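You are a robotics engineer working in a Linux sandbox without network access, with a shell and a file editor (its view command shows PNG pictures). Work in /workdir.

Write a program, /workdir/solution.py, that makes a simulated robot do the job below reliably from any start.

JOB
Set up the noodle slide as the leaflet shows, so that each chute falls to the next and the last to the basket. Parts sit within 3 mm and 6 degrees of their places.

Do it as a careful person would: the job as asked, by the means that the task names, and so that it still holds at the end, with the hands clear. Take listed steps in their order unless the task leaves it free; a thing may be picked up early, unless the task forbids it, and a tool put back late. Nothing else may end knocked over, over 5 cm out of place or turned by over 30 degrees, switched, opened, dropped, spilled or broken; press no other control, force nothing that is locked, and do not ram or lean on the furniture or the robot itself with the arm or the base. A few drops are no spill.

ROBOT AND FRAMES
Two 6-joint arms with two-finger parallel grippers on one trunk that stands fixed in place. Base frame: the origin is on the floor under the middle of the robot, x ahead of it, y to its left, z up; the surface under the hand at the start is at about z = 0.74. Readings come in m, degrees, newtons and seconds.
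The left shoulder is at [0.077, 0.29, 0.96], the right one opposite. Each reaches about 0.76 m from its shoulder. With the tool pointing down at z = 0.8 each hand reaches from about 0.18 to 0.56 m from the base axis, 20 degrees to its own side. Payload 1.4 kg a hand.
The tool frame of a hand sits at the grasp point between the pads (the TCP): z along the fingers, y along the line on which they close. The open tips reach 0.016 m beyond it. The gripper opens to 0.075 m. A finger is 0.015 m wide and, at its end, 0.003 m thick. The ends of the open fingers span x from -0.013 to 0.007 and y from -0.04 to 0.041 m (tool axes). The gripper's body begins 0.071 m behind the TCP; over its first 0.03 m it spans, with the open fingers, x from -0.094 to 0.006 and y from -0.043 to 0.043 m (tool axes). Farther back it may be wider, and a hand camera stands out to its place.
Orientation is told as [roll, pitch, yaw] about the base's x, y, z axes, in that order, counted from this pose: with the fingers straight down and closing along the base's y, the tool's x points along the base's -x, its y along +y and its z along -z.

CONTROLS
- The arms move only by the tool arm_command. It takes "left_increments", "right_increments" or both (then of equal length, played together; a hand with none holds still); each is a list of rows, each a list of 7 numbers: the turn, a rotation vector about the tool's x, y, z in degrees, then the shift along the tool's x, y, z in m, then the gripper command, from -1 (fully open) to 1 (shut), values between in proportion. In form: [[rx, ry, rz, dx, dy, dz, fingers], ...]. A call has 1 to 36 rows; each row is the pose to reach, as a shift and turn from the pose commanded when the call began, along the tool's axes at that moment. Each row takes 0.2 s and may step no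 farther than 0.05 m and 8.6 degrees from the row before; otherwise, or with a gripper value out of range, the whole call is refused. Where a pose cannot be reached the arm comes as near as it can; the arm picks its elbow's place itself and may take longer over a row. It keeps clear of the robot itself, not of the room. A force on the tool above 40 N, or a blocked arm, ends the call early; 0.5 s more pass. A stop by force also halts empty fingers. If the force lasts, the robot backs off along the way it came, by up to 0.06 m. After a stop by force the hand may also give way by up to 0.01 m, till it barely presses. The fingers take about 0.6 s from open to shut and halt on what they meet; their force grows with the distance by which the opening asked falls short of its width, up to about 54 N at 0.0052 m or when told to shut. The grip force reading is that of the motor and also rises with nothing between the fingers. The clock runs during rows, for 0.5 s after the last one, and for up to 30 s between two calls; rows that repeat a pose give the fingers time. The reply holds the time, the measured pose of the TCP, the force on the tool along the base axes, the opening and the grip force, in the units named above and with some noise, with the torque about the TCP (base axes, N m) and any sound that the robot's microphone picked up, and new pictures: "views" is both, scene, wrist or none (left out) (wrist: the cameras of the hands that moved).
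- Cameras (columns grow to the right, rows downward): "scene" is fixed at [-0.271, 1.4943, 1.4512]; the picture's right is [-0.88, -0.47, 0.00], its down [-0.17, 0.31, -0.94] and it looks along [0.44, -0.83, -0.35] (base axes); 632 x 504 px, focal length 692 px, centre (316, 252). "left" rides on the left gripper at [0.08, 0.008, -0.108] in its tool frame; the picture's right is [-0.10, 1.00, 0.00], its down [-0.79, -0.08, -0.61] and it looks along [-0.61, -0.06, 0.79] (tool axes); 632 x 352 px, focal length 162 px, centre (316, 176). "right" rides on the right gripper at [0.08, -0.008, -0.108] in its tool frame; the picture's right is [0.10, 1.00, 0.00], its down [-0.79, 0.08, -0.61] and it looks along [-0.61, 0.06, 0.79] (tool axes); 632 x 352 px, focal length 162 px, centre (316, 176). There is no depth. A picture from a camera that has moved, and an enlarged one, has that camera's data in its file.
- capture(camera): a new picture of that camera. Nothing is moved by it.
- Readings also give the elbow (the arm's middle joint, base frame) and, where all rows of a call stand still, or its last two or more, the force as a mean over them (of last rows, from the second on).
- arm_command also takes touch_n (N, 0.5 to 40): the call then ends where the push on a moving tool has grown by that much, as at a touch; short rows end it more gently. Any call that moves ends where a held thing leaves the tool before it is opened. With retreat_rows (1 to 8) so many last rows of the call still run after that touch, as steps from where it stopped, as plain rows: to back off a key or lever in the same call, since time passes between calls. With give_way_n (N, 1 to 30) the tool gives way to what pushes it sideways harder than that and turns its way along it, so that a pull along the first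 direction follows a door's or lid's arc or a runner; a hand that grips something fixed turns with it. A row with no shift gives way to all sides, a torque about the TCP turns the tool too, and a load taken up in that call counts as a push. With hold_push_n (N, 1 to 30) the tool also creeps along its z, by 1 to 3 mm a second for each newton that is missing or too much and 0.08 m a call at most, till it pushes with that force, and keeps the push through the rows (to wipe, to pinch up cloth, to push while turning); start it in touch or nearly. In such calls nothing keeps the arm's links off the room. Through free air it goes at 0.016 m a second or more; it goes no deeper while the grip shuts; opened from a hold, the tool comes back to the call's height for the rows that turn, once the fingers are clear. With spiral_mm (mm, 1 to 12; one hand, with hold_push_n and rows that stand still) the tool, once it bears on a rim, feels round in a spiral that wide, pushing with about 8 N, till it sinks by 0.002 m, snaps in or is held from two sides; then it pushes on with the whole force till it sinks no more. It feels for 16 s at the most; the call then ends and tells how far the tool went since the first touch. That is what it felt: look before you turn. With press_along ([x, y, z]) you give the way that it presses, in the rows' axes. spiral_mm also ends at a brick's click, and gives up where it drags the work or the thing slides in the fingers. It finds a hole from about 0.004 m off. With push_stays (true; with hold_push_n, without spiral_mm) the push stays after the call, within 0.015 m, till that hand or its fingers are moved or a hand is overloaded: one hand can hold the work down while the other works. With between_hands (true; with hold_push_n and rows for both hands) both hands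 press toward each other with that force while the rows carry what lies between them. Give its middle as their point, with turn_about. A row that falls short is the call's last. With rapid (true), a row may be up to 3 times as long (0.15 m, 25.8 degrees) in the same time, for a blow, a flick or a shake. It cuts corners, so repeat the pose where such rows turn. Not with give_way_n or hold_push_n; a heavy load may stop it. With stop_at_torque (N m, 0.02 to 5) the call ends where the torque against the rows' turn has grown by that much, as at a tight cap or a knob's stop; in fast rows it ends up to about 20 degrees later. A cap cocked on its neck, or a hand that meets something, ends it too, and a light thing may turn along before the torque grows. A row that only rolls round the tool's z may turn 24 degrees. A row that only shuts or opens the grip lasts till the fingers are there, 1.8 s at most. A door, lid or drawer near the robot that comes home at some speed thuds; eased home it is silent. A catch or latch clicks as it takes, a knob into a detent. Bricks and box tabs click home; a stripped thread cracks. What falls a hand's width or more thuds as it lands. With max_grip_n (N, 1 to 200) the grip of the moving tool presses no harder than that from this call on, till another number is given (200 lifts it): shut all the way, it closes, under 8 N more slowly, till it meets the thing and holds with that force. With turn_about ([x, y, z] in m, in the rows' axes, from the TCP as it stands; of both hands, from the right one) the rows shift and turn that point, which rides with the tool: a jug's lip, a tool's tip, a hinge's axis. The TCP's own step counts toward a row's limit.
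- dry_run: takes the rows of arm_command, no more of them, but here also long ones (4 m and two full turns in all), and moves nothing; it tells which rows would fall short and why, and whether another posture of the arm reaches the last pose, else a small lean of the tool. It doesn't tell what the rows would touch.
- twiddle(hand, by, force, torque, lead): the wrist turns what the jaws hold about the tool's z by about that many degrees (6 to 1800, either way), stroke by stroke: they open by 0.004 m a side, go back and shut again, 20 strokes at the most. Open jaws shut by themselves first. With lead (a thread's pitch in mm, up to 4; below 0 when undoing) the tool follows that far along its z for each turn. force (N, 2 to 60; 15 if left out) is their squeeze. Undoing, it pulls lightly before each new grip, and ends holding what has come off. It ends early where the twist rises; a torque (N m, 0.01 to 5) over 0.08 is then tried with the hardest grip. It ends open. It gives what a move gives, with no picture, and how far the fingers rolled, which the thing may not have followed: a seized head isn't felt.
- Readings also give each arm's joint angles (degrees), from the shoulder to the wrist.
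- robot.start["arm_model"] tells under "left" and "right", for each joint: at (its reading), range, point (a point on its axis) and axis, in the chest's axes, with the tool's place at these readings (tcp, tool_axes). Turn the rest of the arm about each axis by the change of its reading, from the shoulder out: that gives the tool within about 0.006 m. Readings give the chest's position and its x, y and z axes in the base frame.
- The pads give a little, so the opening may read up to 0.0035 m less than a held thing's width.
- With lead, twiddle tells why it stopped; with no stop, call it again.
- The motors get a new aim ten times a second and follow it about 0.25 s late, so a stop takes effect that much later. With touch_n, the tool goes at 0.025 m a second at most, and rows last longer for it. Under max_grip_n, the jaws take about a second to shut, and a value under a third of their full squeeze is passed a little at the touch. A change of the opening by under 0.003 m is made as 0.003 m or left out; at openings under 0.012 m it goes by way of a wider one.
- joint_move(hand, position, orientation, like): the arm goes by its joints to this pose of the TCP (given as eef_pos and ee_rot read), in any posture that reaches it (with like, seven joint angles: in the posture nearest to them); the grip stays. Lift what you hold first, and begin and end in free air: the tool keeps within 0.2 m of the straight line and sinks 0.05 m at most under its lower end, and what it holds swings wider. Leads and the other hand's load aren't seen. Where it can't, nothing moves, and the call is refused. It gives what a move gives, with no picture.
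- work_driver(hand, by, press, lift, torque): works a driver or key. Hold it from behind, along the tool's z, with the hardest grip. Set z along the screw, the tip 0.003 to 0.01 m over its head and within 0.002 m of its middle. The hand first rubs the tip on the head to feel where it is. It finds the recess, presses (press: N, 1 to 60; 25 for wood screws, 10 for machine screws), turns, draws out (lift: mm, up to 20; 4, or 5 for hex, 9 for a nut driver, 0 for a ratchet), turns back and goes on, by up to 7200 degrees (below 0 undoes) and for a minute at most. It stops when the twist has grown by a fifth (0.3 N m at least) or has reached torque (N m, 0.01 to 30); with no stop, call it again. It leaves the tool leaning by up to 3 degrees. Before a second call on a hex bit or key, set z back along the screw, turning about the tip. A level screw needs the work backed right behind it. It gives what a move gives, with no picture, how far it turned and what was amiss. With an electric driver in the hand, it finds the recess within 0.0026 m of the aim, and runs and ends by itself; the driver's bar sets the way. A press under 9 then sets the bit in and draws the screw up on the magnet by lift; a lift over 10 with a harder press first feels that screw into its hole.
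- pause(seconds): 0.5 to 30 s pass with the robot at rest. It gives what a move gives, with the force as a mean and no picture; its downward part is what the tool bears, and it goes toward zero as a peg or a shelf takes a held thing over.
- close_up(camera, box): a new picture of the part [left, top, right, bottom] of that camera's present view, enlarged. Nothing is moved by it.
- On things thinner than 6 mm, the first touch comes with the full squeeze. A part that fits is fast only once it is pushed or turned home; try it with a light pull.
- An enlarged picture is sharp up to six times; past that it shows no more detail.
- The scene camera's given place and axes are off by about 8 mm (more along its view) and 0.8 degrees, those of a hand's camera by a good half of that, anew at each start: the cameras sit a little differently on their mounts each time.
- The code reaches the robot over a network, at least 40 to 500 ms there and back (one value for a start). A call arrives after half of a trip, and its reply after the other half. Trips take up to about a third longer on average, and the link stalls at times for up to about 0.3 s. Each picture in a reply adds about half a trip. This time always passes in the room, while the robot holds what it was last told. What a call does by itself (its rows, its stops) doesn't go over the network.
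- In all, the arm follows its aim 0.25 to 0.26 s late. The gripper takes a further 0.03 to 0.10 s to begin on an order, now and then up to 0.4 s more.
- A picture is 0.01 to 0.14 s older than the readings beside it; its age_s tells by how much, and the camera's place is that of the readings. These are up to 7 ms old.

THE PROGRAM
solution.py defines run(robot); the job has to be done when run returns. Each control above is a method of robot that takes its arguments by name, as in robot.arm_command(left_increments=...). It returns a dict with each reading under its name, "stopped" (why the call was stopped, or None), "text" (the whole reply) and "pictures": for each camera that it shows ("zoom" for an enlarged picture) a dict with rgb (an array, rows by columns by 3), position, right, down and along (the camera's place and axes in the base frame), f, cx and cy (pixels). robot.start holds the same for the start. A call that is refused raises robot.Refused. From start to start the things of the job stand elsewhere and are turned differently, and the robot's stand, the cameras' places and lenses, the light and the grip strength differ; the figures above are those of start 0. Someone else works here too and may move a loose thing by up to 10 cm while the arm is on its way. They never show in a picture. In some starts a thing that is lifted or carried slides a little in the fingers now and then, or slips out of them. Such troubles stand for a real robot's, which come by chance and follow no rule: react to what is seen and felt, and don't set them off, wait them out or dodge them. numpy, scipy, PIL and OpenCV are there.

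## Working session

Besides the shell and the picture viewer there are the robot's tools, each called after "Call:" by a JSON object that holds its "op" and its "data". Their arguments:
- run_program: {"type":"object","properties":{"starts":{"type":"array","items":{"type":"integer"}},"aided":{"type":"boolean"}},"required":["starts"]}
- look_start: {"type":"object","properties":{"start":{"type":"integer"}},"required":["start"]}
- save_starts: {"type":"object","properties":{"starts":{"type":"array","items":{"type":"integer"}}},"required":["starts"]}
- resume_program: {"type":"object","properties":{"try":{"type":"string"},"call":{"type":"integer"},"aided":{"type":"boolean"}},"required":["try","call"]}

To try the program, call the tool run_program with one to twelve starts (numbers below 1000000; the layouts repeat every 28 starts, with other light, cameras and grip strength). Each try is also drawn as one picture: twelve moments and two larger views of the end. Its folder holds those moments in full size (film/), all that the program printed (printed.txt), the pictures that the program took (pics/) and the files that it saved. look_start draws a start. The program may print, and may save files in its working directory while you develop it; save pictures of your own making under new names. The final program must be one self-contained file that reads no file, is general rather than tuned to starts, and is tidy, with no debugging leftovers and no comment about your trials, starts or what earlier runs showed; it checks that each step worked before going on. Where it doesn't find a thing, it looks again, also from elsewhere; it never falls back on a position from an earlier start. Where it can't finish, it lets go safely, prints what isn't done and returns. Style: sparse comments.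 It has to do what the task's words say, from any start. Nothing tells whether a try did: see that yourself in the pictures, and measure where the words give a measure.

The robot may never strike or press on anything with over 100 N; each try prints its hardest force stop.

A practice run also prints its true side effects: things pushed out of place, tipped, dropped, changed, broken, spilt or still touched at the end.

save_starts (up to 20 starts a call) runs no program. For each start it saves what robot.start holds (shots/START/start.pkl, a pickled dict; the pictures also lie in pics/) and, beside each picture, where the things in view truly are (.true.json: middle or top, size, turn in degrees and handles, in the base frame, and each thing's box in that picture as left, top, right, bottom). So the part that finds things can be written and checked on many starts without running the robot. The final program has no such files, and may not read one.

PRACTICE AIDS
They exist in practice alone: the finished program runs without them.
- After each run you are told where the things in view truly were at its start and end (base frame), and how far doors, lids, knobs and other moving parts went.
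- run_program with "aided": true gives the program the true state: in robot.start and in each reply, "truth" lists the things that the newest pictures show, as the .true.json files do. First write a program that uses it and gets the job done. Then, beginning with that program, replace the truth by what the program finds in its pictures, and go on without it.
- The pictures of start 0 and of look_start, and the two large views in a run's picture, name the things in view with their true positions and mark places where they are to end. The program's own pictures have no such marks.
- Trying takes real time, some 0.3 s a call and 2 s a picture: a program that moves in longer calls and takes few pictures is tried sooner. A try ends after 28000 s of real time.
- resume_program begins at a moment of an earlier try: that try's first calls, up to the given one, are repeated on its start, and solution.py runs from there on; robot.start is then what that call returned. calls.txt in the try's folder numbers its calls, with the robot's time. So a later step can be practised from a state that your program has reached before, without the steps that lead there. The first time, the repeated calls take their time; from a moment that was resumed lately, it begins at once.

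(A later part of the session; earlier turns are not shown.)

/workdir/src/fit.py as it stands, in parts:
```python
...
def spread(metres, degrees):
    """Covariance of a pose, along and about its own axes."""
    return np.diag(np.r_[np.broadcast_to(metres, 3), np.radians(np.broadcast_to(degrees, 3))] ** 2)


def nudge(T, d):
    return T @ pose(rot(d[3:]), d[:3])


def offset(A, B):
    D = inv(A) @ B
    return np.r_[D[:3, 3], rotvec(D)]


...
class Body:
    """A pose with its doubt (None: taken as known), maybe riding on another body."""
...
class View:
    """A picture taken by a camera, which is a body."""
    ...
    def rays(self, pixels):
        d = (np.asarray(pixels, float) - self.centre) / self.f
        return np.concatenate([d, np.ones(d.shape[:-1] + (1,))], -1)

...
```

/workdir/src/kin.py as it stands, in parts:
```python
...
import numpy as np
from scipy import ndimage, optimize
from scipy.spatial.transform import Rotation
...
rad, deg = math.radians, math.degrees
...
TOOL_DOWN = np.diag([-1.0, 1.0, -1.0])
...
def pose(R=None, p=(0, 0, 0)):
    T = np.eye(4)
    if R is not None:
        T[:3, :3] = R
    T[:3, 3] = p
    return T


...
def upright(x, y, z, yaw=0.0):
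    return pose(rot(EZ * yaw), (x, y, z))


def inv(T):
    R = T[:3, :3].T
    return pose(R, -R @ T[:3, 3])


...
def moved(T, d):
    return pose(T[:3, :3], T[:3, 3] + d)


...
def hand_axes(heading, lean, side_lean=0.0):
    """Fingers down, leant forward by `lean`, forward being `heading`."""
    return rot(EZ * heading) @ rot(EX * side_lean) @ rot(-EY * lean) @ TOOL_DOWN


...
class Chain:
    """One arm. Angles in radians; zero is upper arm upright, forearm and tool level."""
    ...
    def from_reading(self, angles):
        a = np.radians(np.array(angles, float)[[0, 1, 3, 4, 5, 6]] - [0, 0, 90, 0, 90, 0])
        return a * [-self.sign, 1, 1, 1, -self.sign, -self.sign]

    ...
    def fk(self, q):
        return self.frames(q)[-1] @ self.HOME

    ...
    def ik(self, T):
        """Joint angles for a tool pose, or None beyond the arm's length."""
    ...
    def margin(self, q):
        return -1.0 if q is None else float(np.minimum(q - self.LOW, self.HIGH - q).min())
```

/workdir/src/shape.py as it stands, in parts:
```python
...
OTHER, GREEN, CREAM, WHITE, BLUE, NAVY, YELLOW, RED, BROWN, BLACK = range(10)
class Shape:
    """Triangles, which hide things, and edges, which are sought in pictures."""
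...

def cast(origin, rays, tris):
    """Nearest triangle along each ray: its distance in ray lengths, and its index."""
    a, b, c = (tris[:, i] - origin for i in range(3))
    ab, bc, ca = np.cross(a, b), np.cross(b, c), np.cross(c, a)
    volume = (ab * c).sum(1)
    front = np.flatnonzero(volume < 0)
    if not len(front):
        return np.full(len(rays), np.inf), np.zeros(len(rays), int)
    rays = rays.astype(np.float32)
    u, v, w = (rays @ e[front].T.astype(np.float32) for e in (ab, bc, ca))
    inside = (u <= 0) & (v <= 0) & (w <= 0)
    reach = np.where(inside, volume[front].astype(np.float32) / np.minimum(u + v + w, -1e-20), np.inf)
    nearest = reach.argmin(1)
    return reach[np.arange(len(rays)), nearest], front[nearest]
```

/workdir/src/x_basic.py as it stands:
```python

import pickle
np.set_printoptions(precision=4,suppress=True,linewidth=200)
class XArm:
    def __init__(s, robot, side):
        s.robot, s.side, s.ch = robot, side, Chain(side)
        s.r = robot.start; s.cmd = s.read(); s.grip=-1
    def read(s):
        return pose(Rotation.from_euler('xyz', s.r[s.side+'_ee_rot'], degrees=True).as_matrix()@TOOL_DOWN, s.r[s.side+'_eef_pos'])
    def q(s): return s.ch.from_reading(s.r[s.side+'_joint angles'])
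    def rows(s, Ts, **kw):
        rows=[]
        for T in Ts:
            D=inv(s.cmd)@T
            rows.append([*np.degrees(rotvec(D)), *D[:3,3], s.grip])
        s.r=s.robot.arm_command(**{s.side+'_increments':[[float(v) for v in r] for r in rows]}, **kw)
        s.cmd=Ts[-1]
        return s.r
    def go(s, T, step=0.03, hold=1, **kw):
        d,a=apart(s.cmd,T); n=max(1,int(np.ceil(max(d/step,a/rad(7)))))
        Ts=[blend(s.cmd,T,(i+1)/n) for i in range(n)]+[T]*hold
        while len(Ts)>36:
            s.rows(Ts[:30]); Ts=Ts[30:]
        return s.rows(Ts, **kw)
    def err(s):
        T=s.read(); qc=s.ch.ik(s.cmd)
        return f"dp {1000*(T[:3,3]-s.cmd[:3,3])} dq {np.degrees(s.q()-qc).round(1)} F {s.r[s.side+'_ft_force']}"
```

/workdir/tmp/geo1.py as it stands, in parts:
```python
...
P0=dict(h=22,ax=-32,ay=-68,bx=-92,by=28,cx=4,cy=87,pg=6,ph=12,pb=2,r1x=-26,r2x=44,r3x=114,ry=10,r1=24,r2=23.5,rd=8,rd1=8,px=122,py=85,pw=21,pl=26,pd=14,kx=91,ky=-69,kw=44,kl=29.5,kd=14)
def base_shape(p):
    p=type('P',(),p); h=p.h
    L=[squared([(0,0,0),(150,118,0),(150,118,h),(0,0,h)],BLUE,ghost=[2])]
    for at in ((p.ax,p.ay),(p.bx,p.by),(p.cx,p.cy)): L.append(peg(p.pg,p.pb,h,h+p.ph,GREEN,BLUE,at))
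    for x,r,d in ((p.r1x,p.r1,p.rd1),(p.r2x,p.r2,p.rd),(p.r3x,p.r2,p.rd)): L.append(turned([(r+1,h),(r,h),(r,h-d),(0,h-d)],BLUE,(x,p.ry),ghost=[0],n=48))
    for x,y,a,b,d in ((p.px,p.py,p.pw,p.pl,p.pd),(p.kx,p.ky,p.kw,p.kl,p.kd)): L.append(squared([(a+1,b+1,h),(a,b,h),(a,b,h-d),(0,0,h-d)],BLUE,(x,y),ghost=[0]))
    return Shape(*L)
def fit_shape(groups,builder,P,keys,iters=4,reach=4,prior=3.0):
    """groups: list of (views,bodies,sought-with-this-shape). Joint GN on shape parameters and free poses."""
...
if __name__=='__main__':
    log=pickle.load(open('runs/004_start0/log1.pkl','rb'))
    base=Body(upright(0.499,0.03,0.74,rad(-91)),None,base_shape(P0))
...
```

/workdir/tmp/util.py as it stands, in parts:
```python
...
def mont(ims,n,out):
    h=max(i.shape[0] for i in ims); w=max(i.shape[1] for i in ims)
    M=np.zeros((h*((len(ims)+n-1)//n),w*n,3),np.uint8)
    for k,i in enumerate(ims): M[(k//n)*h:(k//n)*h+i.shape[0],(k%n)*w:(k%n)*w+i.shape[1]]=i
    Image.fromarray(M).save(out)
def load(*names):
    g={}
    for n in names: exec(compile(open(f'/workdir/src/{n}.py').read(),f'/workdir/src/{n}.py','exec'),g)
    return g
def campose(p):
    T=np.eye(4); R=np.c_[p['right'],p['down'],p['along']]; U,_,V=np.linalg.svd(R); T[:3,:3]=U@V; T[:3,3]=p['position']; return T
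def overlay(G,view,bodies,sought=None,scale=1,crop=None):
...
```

View /workdir/tmp/a.png

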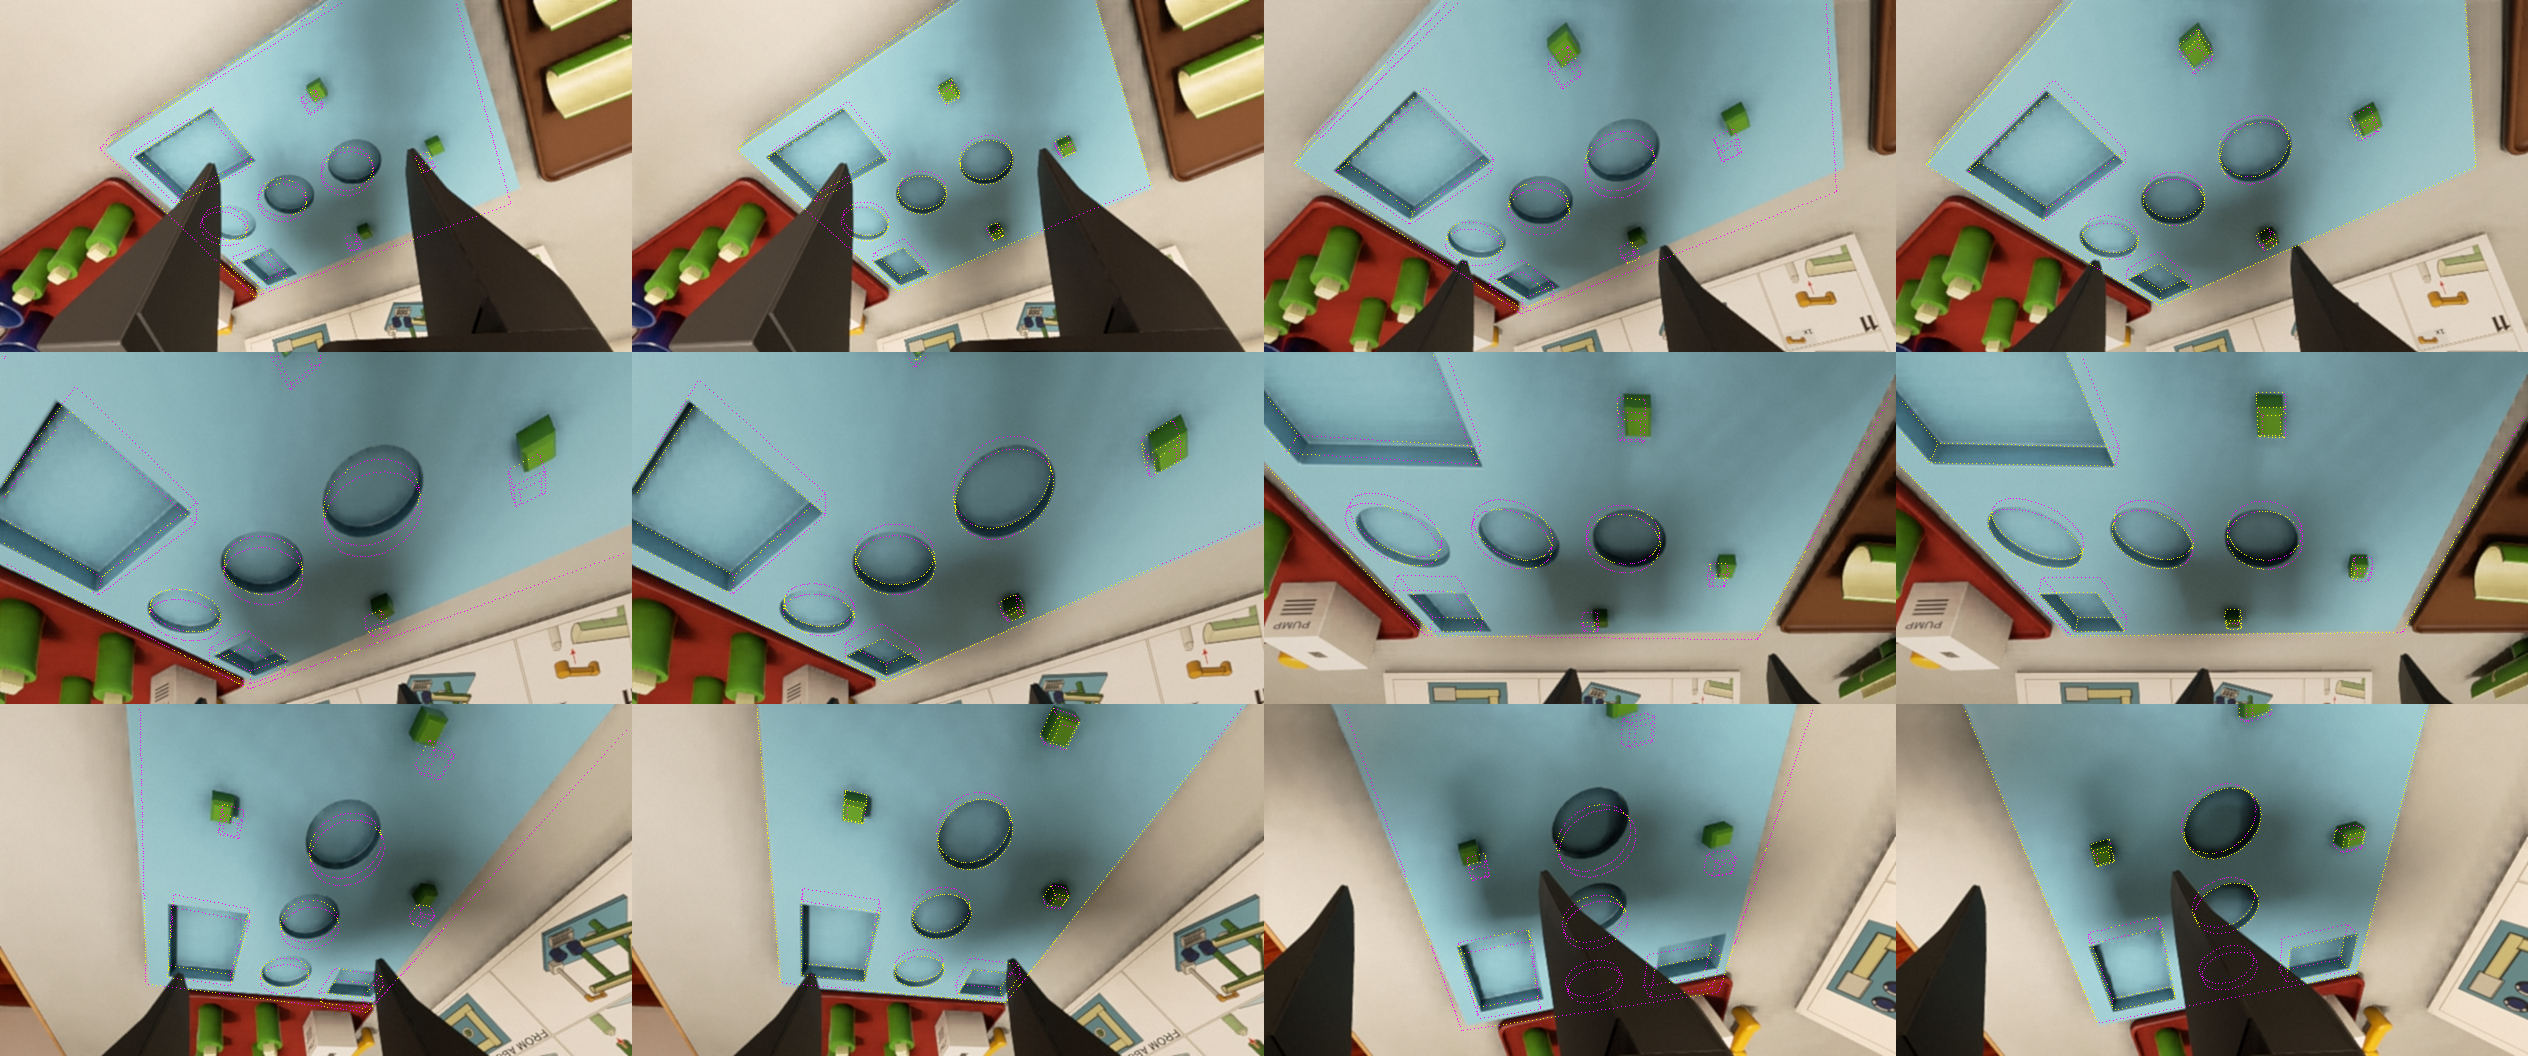

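```bash
cd /workdir; python3 - <<'EOF'
s=open('src/shape.py').read()
a=s.index('def cast(')
s=s[:a]+'''def cast(origin, rays, tris):
    """Nearest triangle along each ray: its distance in ray lengths, and its index."""
    a, b, c = (tris[:, i] - origin for i in range(3))
    planes = np.stack([np.cross(a, b), np.cross(b, c), np.cross(c, a)])
    volume = (planes[0] * c).sum(1)
    u, v, w = rays.astype(np.float32) @ (planes * np.where(volume < 0, -1, 1)[:, None]).transpose(0, 2, 1).astype(np.float32)
    inside = (u >= 0) & (v >= 0) & (w >= 0) & (np.abs(volume) > 1e-13)
    reach = np.where(inside, np.abs(volume).astype(np.float32) / np.maximum(u + v + w, 1e-20), np.inf)
    nearest = reach.argmin(1)
    return reach[np.arange(len(rays)), nearest], nearest
'''
open('src/shape.py','w').write(s)
EOF
cat > tmp/geo2.py <<'EOF'
from geo1 import *
log=pickle.load(open('runs/004_start0/log1.pkl','rb'))
base=Body(upright(0.499,0.03,0.74,rad(-91)),None,base_shape(P0))
groups=[]
for side,cmd,r,z in log:
    p=r['pictures'][side]; cam=Body(campose(p),spread(0.01,4))
    vs=[View(p,cam),View(z['pictures']['zoom'],cam)]
    fit(vs[:1],[base],[base],(24,8)); fit(vs,[base],[base],(12,4)); cam.doubt=spread(0.05,10)
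    groups.append((vs,[base],[base]))
P=P0
for reach in (6,4,3): P=fit_shape(groups,base_shape,P,list(P0),reach=reach)
for (side,cmd,r,z),(vs,_,_) in zip(log,groups):
    p=r['pictures'][side]; cam=vs[0].camera
    a=offset(campose(p),cam.T)*[1000,1000,1000,57.3,57.3,57.3]
    T0=cam.T; out=[]
    for v in vs:
        cam.T=T0; fit([v],[base],[base],(4,)); out.append(offset(T0,cam.T)*[1000,1000,1000,57.3,57.3,57.3])
    cam.T=T0
    print(side,a.round(2),out[0].round(2),out[1].round(2))
pickle.dump([g[0][0].camera.T for g in groups],open('tmp/cams1.pkl','wb'))
mont([overlay(G,groups[i][0][j],[base],scale=2) for i,j in ((2,0),(2,1),(9,0),(9,1))],2,'tmp/a.png')
EOF
cd tmp; sed -i 's#runs/004#/workdir/runs/004#; s#tmp/#/workdir/tmp/#' geo2.py; python3 geo2.py
```

```text
rms 0.94 h=16.74(0.17) ax=-33.99(0.06) ay=-70.09(0.04) bx=-93.81(0.05) by=24.97(0.06) cx=0.81(0.05) cy=85.11(0.07) pg=5.89(0.02) ph=11.73(0.05) pb=1.09(0.03) r1x=-27.09(0.04) r2x=42.64(0.04) r3x=112.23(0.04) ry=7.72(0.03) r1=23.14(0.02) r2=23.08(0.01) rd=4.71(0.04) rd1=5.14(0.05) px=120.64(0.04) py=84.97(0.06) pw=20.42(0.03) pl=25.62(0.05) pd=14.39(0.08) kx=90.02(0.04) ky=-69.49(0.03) kw=43.78(0.03) kl=28.73(0.02) kd=14.17(0.05)
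rms 0.726 h=17.90(0.18) ax=-34.83(0.06) ay=-70.09(0.04) bx=-94.86(0.05) by=25.11(0.06) cx=0.30(0.05) cy=85.32(0.07) pg=5.96(0.02) ph=11.78(0.05) pb=1.38(0.03) r1x=-27.61(0.04) r2x=42.32(0.04) r3x=112.13(0.04) ry=7.72(0.03) r1=23.63(0.02) r2=23.69(0.01) rd=6.36(0.04) rd1=6.45(0.06) px=120.39(0.04) py=85.07(0.06) pw=20.65(0.03) pl=25.81(0.05) pd=14.70(0.08) kx=89.96(0.04) ky=-69.33(0.03) kw=44.01(0.03) kl=28.59(0.02) kd=14.60(0.05)
rms 0.531 h=18.39(0.19) ax=-35.14(0.06) ay=-70.07(0.04) bx=-95.15(0.05) by=25.22(0.06) cx=0.14(0.05) cy=85.42(0.07) pg=5.99(0.02) ph=11.78(0.05) pb=1.52(0.03) r1x=-27.94(0.05) r2x=42.15(0.04) r3x=112.14(0.04) ry=7.71(0.03) r1=23.93(0.02) r2=23.95(0.02) rd=7.06(0.05) rd1=7.14(0.06) px=120.29(0.04) py=85.13(0.06) pw=20.73(0.03) pl=25.87(0.05) pd=14.80(0.08) kx=90.02(0.04) ky=-69.14(0.03) kw=44.14(0.03) kl=28.40(0.02) kd=14.78(0.06)
left [-1.24 -4.01  4.38 -1.42 -0.89  2.45] [-0.82 -1.1  -0.78 -0.22  0.22 -0.24] [ 0.03  0.11  0.06  0.02 -0.01  0.02]
left [-1.2  -3.46  3.51 -1.53 -0.74  2.46] [ 0.11 -0.42 -1.4   0.39 -0.1  -0.  ] [-0.08 -0.12 -0.01 -0.05  0.01  0.  ]
left [-1.33 -2.41  1.08 -1.29 -0.67  2.48] [-0.08 -0.61 -1.04  0.21 -0.1   0.04] [-0.02 -0.02 -0.04 -0.03  0.   -0.  ]
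left [-0.53 -6.05 -3.35 -1.52 -1.1   1.49] [ 0.68  0.69  0.28  0.04 -0.29  0.07] [ 0.9   0.66 -0.1   0.11 -0.1  -0.01]
left [-1.04  1.3   5.4  -0.19 -0.73  3.34] [-0.36 -0.01  0.23 -0.05  0.3  -0.07] [ 0.04  0.01 -0.05  0.   -0.03  0.01]
left [ 1.52  5.22  6.62  0.38 -0.13  2.93] [-0.56 -0.38 -0.03 -0.12  0.17 -0.08] [ 0.11  0.06 -0.04  0.02 -0.03  0.01]
left [ 4.67 -7.91 -0.37 -1.08 -2.24  0.69] [ 0.95 -0.24  0.21 -0.01 -0.25  0.07] [-0.12  0.06 -0.02  0.01  0.03 -0.  ]
left [-3.6  -1.14 -0.19 -1.22 -1.07  2.76] [-0.29 -0.11 -0.45  0.19  0.13 -0.06] [ 0.   -0.1   0.16 -0.02 -0.   -0.  ]
right [ 1.93 -9.1  -5.47 -0.75  0.74 -2.34] [ 0.52  0.94  0.25  0.14 -0.   -0.06] [-0.05 -0.02 -0.02 -0.    0.    0.01]
right [ 1.53 -9.33 -4.74 -0.8   0.64 -2.22] [-0.6  -0.37 -1.27  0.34  0.17  0.02] [-0.36 -0.24 -0.06 -0.08  0.09  0.03]
right [ 0.65 -9.87 -6.65 -0.71  0.91 -1.8 ] [ 0.79 -0.93 -1.18 -0.31 -0.09 -0.07] [ 0.    0.01 -0.02  0.01 -0.02  0.01]
right [ 2.85 -6.08 -3.68 -0.13  0.64 -2.76] [ 0.46  0.57  0.39  0.06 -0.21  0.09] [ 0.08  0.07 -0.06  0.01  0.   -0.01]
right [ 2.04 -5.18 -2.29  0.18  0.06 -2.33] [-0.02  0.21 -0.27 -0.01  0.04  0.11] [-0.12  0.19 -0.01  0.04  0.02 -0.02]
right [  7.39 -25.1    3.16  -3.27  -0.86  -2.55] [-2.96 -0.8   0.78 -0.21  0.66  0.15] [ 1.53  0.85 -0.43  0.22 -0.23 -0.12]
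right [ 3.12 -8.84 -7.16 -0.64  1.25 -2.49] [ 0.47  0.03 -0.05  0.14 -0.22  0.17] [-0.19 -0.05  0.02 -0.02  0.05  0.  ]
```

```bash
cd /workdir/tmp; cat > geo2.py <<'EOF'
from geo1 import *
log=pickle.load(open('/workdir/runs/004_start0/log1.pkl','rb'))
P=dict(h=20,ax=-35,ay=-70,bx=-95,by=25,cx=0,cy=85,pg=6,ph=12,pb=2,r1x=-28,r2x=42,r3x=112,ry=7.5,r1=24,r2=24,rd=8,rd1=8,px=120,py=85,pw=21,pl=26,pd=15,kx=90,ky=-70,kw=44,kl=29.5,kd=15)
base=Body(upright(0.499,0.03,0.74,rad(-91)),None,base_shape(P))
groups=[]
for side,cmd,r,z in log:
    p=r['pictures'][side]; cam=Body(campose(p),spread(0.01,4))
    vs=[View(p,cam),View(z['pictures']['zoom'],cam)]
    fit(vs[:1],[base],[base],(24,8)); fit(vs,[base],[base],(12,4)); cam.doubt=spread(0.05,10)
    groups.append((vs,[base],[base]))
for sel in (slice(0,1),slice(1,2)):
  g2=[(g[0][sel],g[1],g[2]) for g in groups]
  for reach in (4,3,3): P=fit_shape(g2,base_shape,P,list(P0),reach=reach,iters=5)
for (side,cmd,r,z),(vs,_,_) in zip(log,groups):
    p=r['pictures'][side]; cam=vs[0].camera
    a=offset(campose(p),cam.T)*[1000,1000,1000,57.3,57.3,57.3]
    T0=cam.T; out=[]
    for v in vs:
        cam.T=T0; fit([v],[base],[base],(4,)); out.append(offset(T0,cam.T)*[1000,1000,1000,57.3,57.3,57.3])
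    cam.T=T0
    print(side,a.round(2),out[0].round(2),out[1].round(2))
pickle.dump([g[0][0].camera.T for g in groups],open('cams1.pkl','wb'))
mont([overlay(G,groups[i][0][j],[base],scale=1.5) for i,j in ((2,0),(2,1),(13,0),(13,1))],2,'a.png')
print({k:v for k,v in log[0][3]['pictures']['zoom'].items() if k!='rgb'}, log[0][3]['text'])
EOF
python3 geo2.py
```

```text
rms 0.527 h=11.94(0.42) ax=-35.13(0.16) ay=-69.92(0.11) bx=-95.19(0.13) by=25.35(0.19) cx=-0.26(0.16) cy=85.80(0.23) pg=5.74(0.05) ph=10.19(0.26) pb=0.03(0.19) r1x=-28.21(0.12) r2x=41.78(0.11) r3x=111.89(0.10) ry=7.92(0.09) r1=23.40(0.06) r2=23.40(0.04) rd=2.39(0.13) rd1=1.93(0.17) px=119.96(0.10) py=85.46(0.17) pw=20.80(0.08) pl=25.60(0.14) pd=14.39(3.00) kx=89.89(0.11) ky=-70.06(0.08) kw=44.14(0.08) kl=29.54(0.06) kd=14.36(3.00)Traceback (most recent call last):
  File "/workdir/tmp/geo2.py", line 13, in <module>
    for reach in (4,3,3): P=fit_shape(g2,base_shape,P,list(P0),reach=reach,iters=5)
                            ~~~~~~~~~^^^^^^^^^^^^^^^^^^^^^^^^^^^^^^^^^^^^^^^^^^^^^^
  File "/workdir/tmp/geo1.py", line 30, in fit_shape
    Js=np.array([(((d.ends[e,0]*(1-s)+d.ends[e,1]*s)-o.P)*J[:,:3]).sum(1)/0.01 for d in dS]).T
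                    ~~~~~~^^^^^
IndexError: index 688 is out of bounds for axis 0 with size 684
```

View /workdir/tmp/a.png

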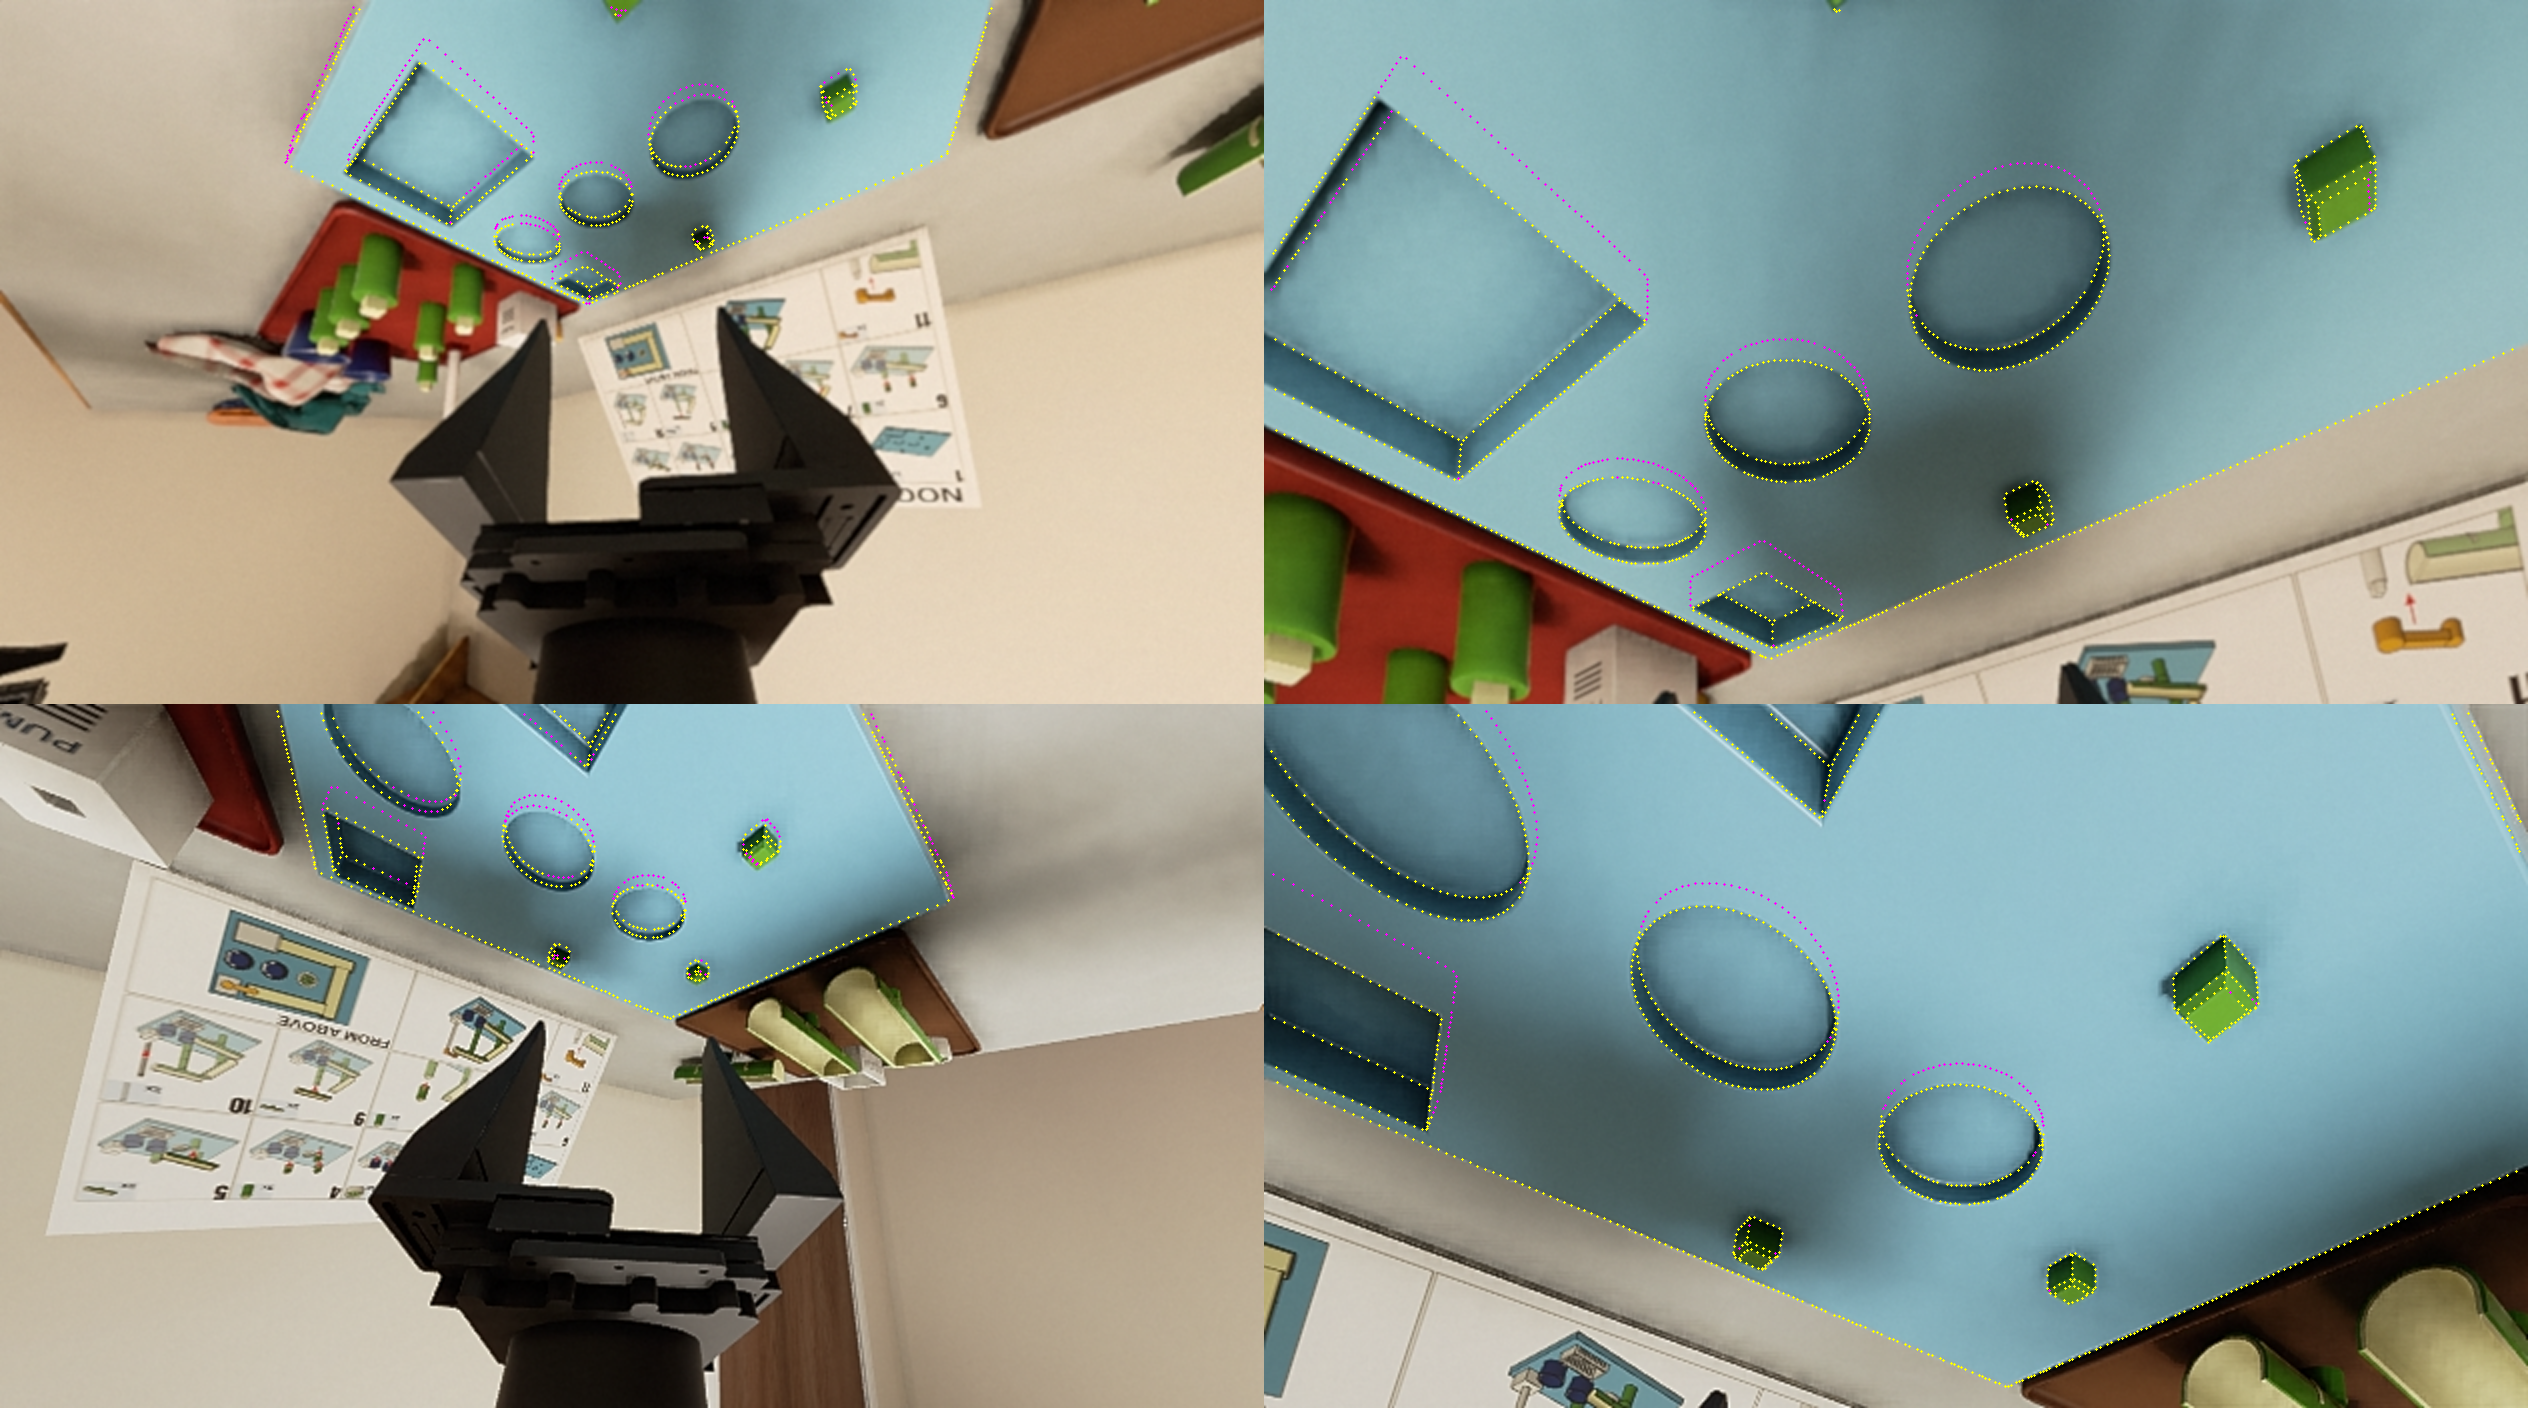

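```bash
cd /workdir; python3 - <<'EOF'
s=open('src/shape.py').read()
s=s.replace('''def cast(''','''def pierced(outer, holes, z, paint):
    """A level face (mm) with convex holes."""
    points = np.concatenate([outer] + holes)
    tris = points[spatial.Delaunay(points).simplices]
    for hole in holes:
        tris = tris[spatial.Delaunay(hole).find_simplex(tris.mean(1)) < 0]
    tris = np.concatenate([tris, np.full((len(tris), 3, 1), z)], 2) / 1000
    none = np.zeros((0, 2, 3))
    return tris, np.full(len(tris), paint), none, none, none, np.zeros((0, 2), int)


def cast(''')
open('src/shape.py','w').write(s)
s=open('src/kin.py').read()
s=s.replace('ndimage, optimize','ndimage, optimize, spatial')
open('src/kin.py','w').write(s)
s=open('tmp/geo1.py').read()
s=s.replace('''    return Shape(*L)''','''    a=np.arange(24)*np.pi/12; circ=np.c_[np.cos(a),np.sin(a)]; sq=np.array([(1,-1),(1,0),(1,1),(0,1),(-1,1),(-1,0),(-1,-1),(0,-1)])
    holes=[circ*(r+.3)+(x,p.ry) for x,r in ((p.r1x,p.r1),(p.r2x,p.r2),(p.r3x,p.r2))]+[sq*(p.pw,p.pl)+(p.px,p.py),sq*(p.kw,p.kl)+(p.kx,p.ky)]
    L.append(pierced(sq*(150,118),holes,h,BLUE))
    return Shape(*L)''')
open('tmp/geo1.py','w').write(s)
s=open('tmp/geo2.py').read()
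s=s.replace("for sel in (slice(0,1),slice(1,2)):","for sel in (slice(1,2),):").replace("scale=1.5","scale=1")
open('tmp/geo2.py','w').write(s)
EOF
cd tmp; python3 geo2.py
```

```text
rms 0.4 h=19.35(0.21) ax=-35.08(0.07) ay=-70.09(0.04) bx=-95.24(0.06) by=25.21(0.07) cx=0.01(0.06) cy=85.39(0.07) pg=6.01(0.02) ph=11.82(0.05) pb=1.49(0.03) r1x=-28.05(0.05) r2x=42.04(0.05) r3x=112.08(0.04) ry=7.74(0.03) r1=24.02(0.02) r2=24.03(0.02) rd=7.33(0.05) rd1=7.43(0.07) px=120.27(0.05) py=85.12(0.07) pw=20.98(0.04) pl=25.88(0.06) pd=15.04(0.09) kx=90.01(0.05) ky=-70.34(0.03) kw=44.27(0.03) kl=29.68(0.02) kd=15.12(0.06)
rms 0.348 h=19.38(0.21) ax=-35.12(0.07) ay=-70.07(0.04) bx=-95.23(0.06) by=25.21(0.07) cx=0.01(0.06) cy=85.39(0.07) pg=6.00(0.02) ph=11.84(0.05) pb=1.59(0.03) r1x=-28.05(0.05) r2x=42.03(0.05) r3x=112.07(0.04) ry=7.73(0.03) r1=24.02(0.02) r2=24.04(0.02) rd=7.28(0.05) rd1=7.37(0.07) px=120.26(0.05) py=85.14(0.07) pw=20.97(0.04) pl=25.91(0.06) pd=14.93(0.09) kx=89.99(0.05) ky=-70.36(0.03) kw=44.26(0.03) kl=29.68(0.02) kd=15.05(0.06)
rms 0.348 h=19.37(0.21) ax=-35.12(0.07) ay=-70.07(0.04) bx=-95.23(0.06) by=25.21(0.07) cx=0.01(0.06) cy=85.39(0.07) pg=6.00(0.02) ph=11.84(0.05) pb=1.59(0.03) r1x=-28.05(0.05) r2x=42.03(0.05) r3x=112.07(0.04) ry=7.73(0.03) r1=24.02(0.02) r2=24.04(0.02) rd=7.28(0.05) rd1=7.37(0.07) px=120.26(0.05) py=85.14(0.07) pw=20.97(0.04) pl=25.91(0.06) pd=14.93(0.09) kx=89.99(0.05) ky=-70.36(0.03) kw=44.26(0.03) kl=29.68(0.02) kd=15.05(0.06)
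left [-1.12 -3.3   3.72 -1.41 -0.9   2.42] [-1.24 -0.55 -0.73 -0.19  0.31 -0.26] [ 0.01  0.    0.    0.   -0.    0.  ]
left [-1.14 -2.8   2.95 -1.58 -0.75  2.44] [-0.36 -0.32 -1.17  0.43  0.04 -0.04] [ 0.01  0.01 -0.    0.   -0.   -0.  ]
left [-1.25 -1.67  0.59 -1.36 -0.67  2.48] [ 0.32 -0.4  -0.75  0.3  -0.14 -0.03] [-0. -0. -0. -0.  0.  0.]
left [ 0.59 -4.55 -3.79 -1.42 -1.22  1.47] [-0.28  0.03  0.35 -0.08 -0.19  0.08] [ 0.  0.  0.  0. -0.  0.]
left [-0.95  2.15  4.76 -0.18 -0.76  3.35] [ 0.21  0.22  0.1  -0.04  0.22 -0.13] [ 0.  0.  0.  0. -0. -0.]
left [ 1.75  5.77  5.62  0.38 -0.19  2.94] [-0.77 -0.37  0.11 -0.13  0.22 -0.06] [ 0.    0.01 -0.    0.   -0.   -0.  ]
left [ 4.8  -6.95 -1.07 -1.04 -2.24  0.68] [ 0.61 -0.09  0.31  0.01 -0.21  0.07] [ 0.  0.  0.  0. -0. -0.]
left [-3.28 -0.16 -0.28 -1.23 -1.09  2.74] [-0.14 -0.21 -0.42  0.19  0.12 -0.08] [ 0. -0. -0. -0.  0. -0.]
right [ 2.08 -8.03 -5.99 -0.7   0.71 -2.35] [ 0.47  1.02  0.41  0.15 -0.01 -0.05] [-0.01  0.    0.    0.    0.    0.  ]
right [ 1.13 -8.71 -5.06 -0.9   0.76 -2.19] [-0.07  0.09 -1.23  0.47  0.02 -0.02] [-0.  0. -0.  0. -0.  0.]
right [ 0.47 -8.94 -7.05 -0.7   0.93 -1.79] [ 0.04 -0.03  0.34 -0.08  0.18 -0.12] [-0. -0.  0.  0.  0.  0.]
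right [ 2.73 -5.13 -4.12 -0.11  0.69 -2.78] [ 0.59  0.55  0.5   0.04 -0.27  0.12] [-0.02  0.02  0.01  0.    0.    0.01]
right [ 1.54 -4.56 -3.06  0.18  0.14 -2.39] [-0.27  0.33 -0.52 -0.05  0.1   0.21] [ 0.01  0.    0.01  0.   -0.   -0.  ]
right [-1.43 -9.49 -3.81 -0.7   1.17 -1.28] [-0.76 -0.23  0.11 -0.03  0.22 -0.12] [ 0.01  0.   -0.    0.   -0.   -0.  ]
right [ 2.86 -8.06 -7.23 -0.69  1.32 -2.5 ] [ 0.74  0.49 -0.11  0.23 -0.32  0.17] [-0.  0.  0.  0.  0.  0.]
{'position': array([0.3304, 0.1198, 1.0384]), 'right': array([0.502 , 0.8649, 0.0027]), 'down': array([ 0.6804, -0.3969,  0.616 ]), 'along': array([ 0.5338, -0.3074, -0.7877]), 'f': 365.7, 'cx': 311.5, 'cy': 200.8, 'age_s': 0.022} 2.26 times; it has an f, cx and cy of its own
```

```bash
cd /workdir/tmp; cat > cal1.py <<'EOF'
from geo1 import *
log=pickle.load(open('/workdir/runs/004_start0/log1.pkl','rb')); cams=pickle.load(open('cams1.pkl','rb'))
data={'left':[], 'right':[]}
for (side,cmd,r,z),C in zip(log,cams):
    C=moved(C,[0,0,0.0026])
    ch=Chain(side); T=pose(Rotation.from_euler('xyz', r[side+'_ee_rot'], degrees=True).as_matrix()@TOOL_DOWN, r[side+'_eef_pos'])
    Cg=campose(r['pictures'][side]); M=inv(T)@Cg
    q=ch.ik(T); Tt=C@inv(M)
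    print(side,np.degrees(q).round(0),'dq',np.degrees(ch.ik(Tt)-q).round(2),'dp',(1000*(Tt[:3,3]-T[:3,3])).round(1),'M',(M[:3,3]*1000).round(1), (np.degrees(q-ch.from_reading(r[side+'_joint angles']))).round(2))
    data[side].append((q,M,C))
for side in data:
    ch=Chain(side)
    def res(x):
        out=[]
        for q,M,C in data[side]:
            P=upright(x[12],x[13],0,x[14])@nudge(ch.fk(q+x[:6])@M,x[6:12])
            out.append(offset(P,C)*[1000,1000,1000,57.3*3,57.3*3,57.3*3])
        return np.r_[np.concatenate(out),x[:6]/0.05,x[6:9]/0.004,x[9:12]/0.01,x[12:14]/0.001,x[14]/0.01]
    s=optimize.least_squares(res,np.zeros(15)); x=s.x
    print(np.degrees(x[:6]).round(2),(x[6:9]*1000).round(1),np.degrees(x[9:12]).round(2),x[12:]); print((s.fun[:-15].reshape(-1,6)/[1,1,1,3,3,3]).round(2))
EOF
python3 cal1.py
```

```text
left [-32.  41. -31.  79.  -0.  -8.] dq [-0.93 -0.94  1.45 -1.89 -0.82  1.54] dp [ 0.4 -3.9 -0.4] M [  79.6    8.3 -108.4] [ 0.04 -0.03  0.06 -0.01  0.02 -0.06]
left [-33.  35. -13.  49.  -0.  -3.] dq [-0.92 -0.94  1.4  -2.07 -1.13  1.55] dp [ 0.8 -4.   1.6] M [  79.4    7.9 -108. ] [ 0.   -0.01  0.08 -0.07 -0.02 -0.01]
left [-33.  32.   1.  23.  -1.  -3.] dq [-0.96 -0.99  1.28 -1.68 -1.46  1.64] dp [-0.7 -2.9  3.7] M [  79.4    7.8 -107.8] [-0.03 -0.04  0.    0.06  0.02  0.01]
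left [-34.  27.   1.  39. -19. -39.] dq [-1.06 -1.2   1.51 -1.27 -1.13  1.33] dp [-3.8 -2.5  2.8] M [  79.     7.4 -108. ] [ 0.05 -0.11  0.17 -0.12  0.    0.08]
left [-28.  34. -11.  52.  13.  39.] dq [-1.3  -1.2   1.61 -1.86 -1.25  1.59] dp [-1.  -5.8  2.1] M [  79.3    8.2 -108.4] [-0.05 -0.1   0.1  -0.07  0.04  0.06]
left [-33.  36.  -9.  62.   1.  66.] dq [-1.32 -0.97  1.36 -1.85 -0.9   1.12] dp [-0.5 -7.4  1.3] M [  79.9    8.3 -108.2] [ 0.06 -0.04  0.05 -0.06  0.04 -0.05]
left [-35.  43. -21.  66.  -9. -79.] dq [-0.76 -1.5   2.53 -2.53 -0.63  1.41] dp [-2.8 -2.8  0. ] M [  79.8    8.  -108.4] [ 0.01  0.05  0.03 -0.02  0.06 -0.04]
left [-34.  20.  11.  14.  -3.  -4.] dq [-1.47 -0.91  0.84 -1.12 -1.79  1.88] dp [-3.2 -5.   4.9] M [  79.7    8.2 -107.9] [-0.08  0.01  0.02  0.08 -0.07 -0.07]
right [ 39.  45. -29.  54.   3.   8.] dq [ 1.02 -3.05  5.31 -2.88  1.25 -1.38] dp [-9.  -2.   0.2] M [  78.8   -7.5 -107.2] [-0.   -0.05  0.1  -0.08  0.02  0.05]
right [ 39.  40. -12.  28.   5.   8.] dq [ 0.87 -1.96  4.19 -3.03  1.25 -1.55] dp [-7.2 -1.8 -2.2] M [  79.    -7.3 -107.4] [-0.04  0.01  0.01 -0.07 -0.09 -0.04]
right [ 40.  36. -13.  46.  22.  45.] dq [ 1.46 -0.92  1.97 -0.82  1.24 -0.63] dp [-9.1  3.1 -1.6] M [  79.9   -6.7 -107.4] [ 0.    0.04 -0.07  0.05 -0.08 -0.05]
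right [ 35.  40. -23.  55. -11. -33.] dq [ 0.41 -3.14  5.25 -3.01  0.94 -2.08] dp [-5.6 -4.8  0.4] M [  78.9   -8.3 -107.4] [ 0.01 -0.02  0.1  -0.01  0.   -0.01]
right [ 40.  45. -23.  68.  -0. -60.] dq [-0.23 -2.73  4.32 -2.76  0.71 -2.2 ] dp [-0.2 -6.1  1.9] M [  79.2   -8.7 -107.8] [ 0.01  0.04  0.01 -0.03  0.03  0.02]
right [ 41.  55. -41.  76.   9.  85.] dq [ 1.21  0.09 -0.07 -0.09  0.68 -0.55] dp [-5.6  6.  -0.6] M [  80.    -6.8 -107.7] [ 0.01  0.11 -0.2   0.14  0.05  0.02]
right [41. 28.  0. 18.  8.  8.] dq [ 1.34 -1.62  3.56 -2.47  1.43 -1.91] dp [-9.8  0.1 -3.2] M [  78.8   -7.2 -107.2] [-0.03 -0.01  0.04  0.05 -0.13 -0.02]
[-1.52 -0.39  0.71 -1.81 -0.92  1.76] [0.6 2.  0.4] [0.14 0.07 0.11] [-0.0006 -0.0005  0.0129]
[[ 0.17 -0.04 -0.11 -0.03 -0.12 -0.22]
 [ 0.7  -0.44  0.87 -0.26  0.11 -0.08]
 [ 0.95 -0.26  0.21 -0.01  0.25  0.18]
 [ 0.1  -0.54 -1.51  0.16  0.17  0.06]
 [-0.57  0.55 -0.19  0.08 -0.24  0.15]
 [ 0.12  0.26 -0.07 -0.17 -0.04 -0.21]
 [-0.24 -0.1   0.45  0.14  0.08 -0.46]
 [-1.19  0.7   0.37  0.14 -0.18  0.6 ]]
[ 0.63 -0.39  0.72 -0.95  0.61 -1.79] [ 3.8 -4.2 -5.4] [-0.03 -0.13 -0.38] [-0.0002 -0.     -0.006 ]
[[ 0.05  0.13 -1.16 -0.01 -0.01 -0.06]
 [-0.95 -0.86  1.08 -0.21  0.02  0.02]
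 [ 0.23  0.02 -0.68  0.19 -0.06  0.  ]
 [ 0.37  1.37 -0.24  0.03  0.09 -0.21]
 [-0.33 -0.25 -0.25 -0.07 -0.37  0.14]
 [ 0.03 -0.27  1.07  0.06 -0.32  0.34]
 [ 0.84 -0.4  -0.16  0.    0.6  -0.36]]
```

```bash
cd /workdir
cat >> src/x_basic.py <<'EOF'
def zoom_at(robot,cam,pic,P,z):
    P=np.array(P)-pic['position']; h,w=pic['rgb'].shape[:2]
    u=pic['cx']+pic['f']*(P@pic['right'])/(P@pic['along']); v=pic['cy']+pic['f']*(P@pic['down'])/(P@pic['along'])
    a,b=w/z/2,h/z/2; u=np.clip(u,a,w-a); v=np.clip(v,b,h-b)
    return robot.close_up(camera=cam,box=[int(round(x)) for x in (u-a,v-b,u+a,v+b)])
EOF
cat > src/x2.py <<'EOF'

def run(robot):
    log=[]
    L=XArm(robot,'left'); R=XArm(robot,'right'); sc=robot.start['pictures']['scene']
    for h,g in ((0,-1),(-45,-1),(-90,-1),(-90,1),(45,0),(100,-1)):
        L.grip=g
        r=L.go(pose(hand_axes(rad(h),0),(0.42,0.30,0.95)),hold=4,views='wrist')
        z=zoom_at(robot,'scene',sc,L.read()[:3,3]+[0,0,0.07],1.9)
        z2=robot.close_up(camera='left',box=[216,120,416,232]) if h in(0,-90,45) else None
        log.append(('grip',r,z,z2))
    L.grip=-1
    def look(A,name,T,pts,zs):
        q=A.ch.ik(T)
        if A.ch.margin(q)<0.02: print('skip',name); return
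        r=A.go(T,views='wrist'); p=r['pictures'][A.side]
        log.append((name,A.side,r,[zoom_at(robot,A.side,p,P,z) for P,z in zip(pts,zs)]))
    for h,l,x,y,z in ((0,20,0.45,0.30,0.88),(-80,10,0.47,0.40,0.88),(70,10,0.46,0.22,0.88),(20,20,0.44,0.42,0.87),(0,40,0.39,0.36,0.84)):
        look(L,'chute',pose(hand_axes(rad(h),rad(l)),(x,y,z)),[(0.48,0.306,0.77),(0.532,0.473,0.765),(0.447,0.473,0.76)],[1.8,3.5,5])
    for h,l,x,y,z in ((0,30,0.37,-0.40,0.85),(0,30,0.38,-0.24,0.87),(30,30,0.50,-0.22,0.89),(-30,25,0.50,-0.22,0.89),(0,30,0.44,-0.33,0.92)):
        look(R,'parts',pose(hand_axes(rad(h),rad(l)),(x,y,z)),[(0.443,-0.371,0.77),(0.436,-0.241,0.78),(0.58,-0.19,0.77),(0.62,-0.28,0.76),(0.59,-0.375,0.93),(0.59,-0.375,0.76)],[4,4,5,4,6,6])
    for P,z in (((0.59,-0.375,0.92),6),((0.55,-0.25,0.78),6),((0.5,0.473,0.765),2.5),((0.5,0.3,0.77),2.5),((0.45,-0.3,0.78),6),((0.5,0.03,0.76),3)):
        log.append(('scene',zoom_at(robot,'scene',sc,P,z)))
    pickle.dump(log,open('log2.pkl','wb'))
EOF
cat src/kin.py src/x_basic.py src/x2.py > solution.py
```

```text
(no output)
```

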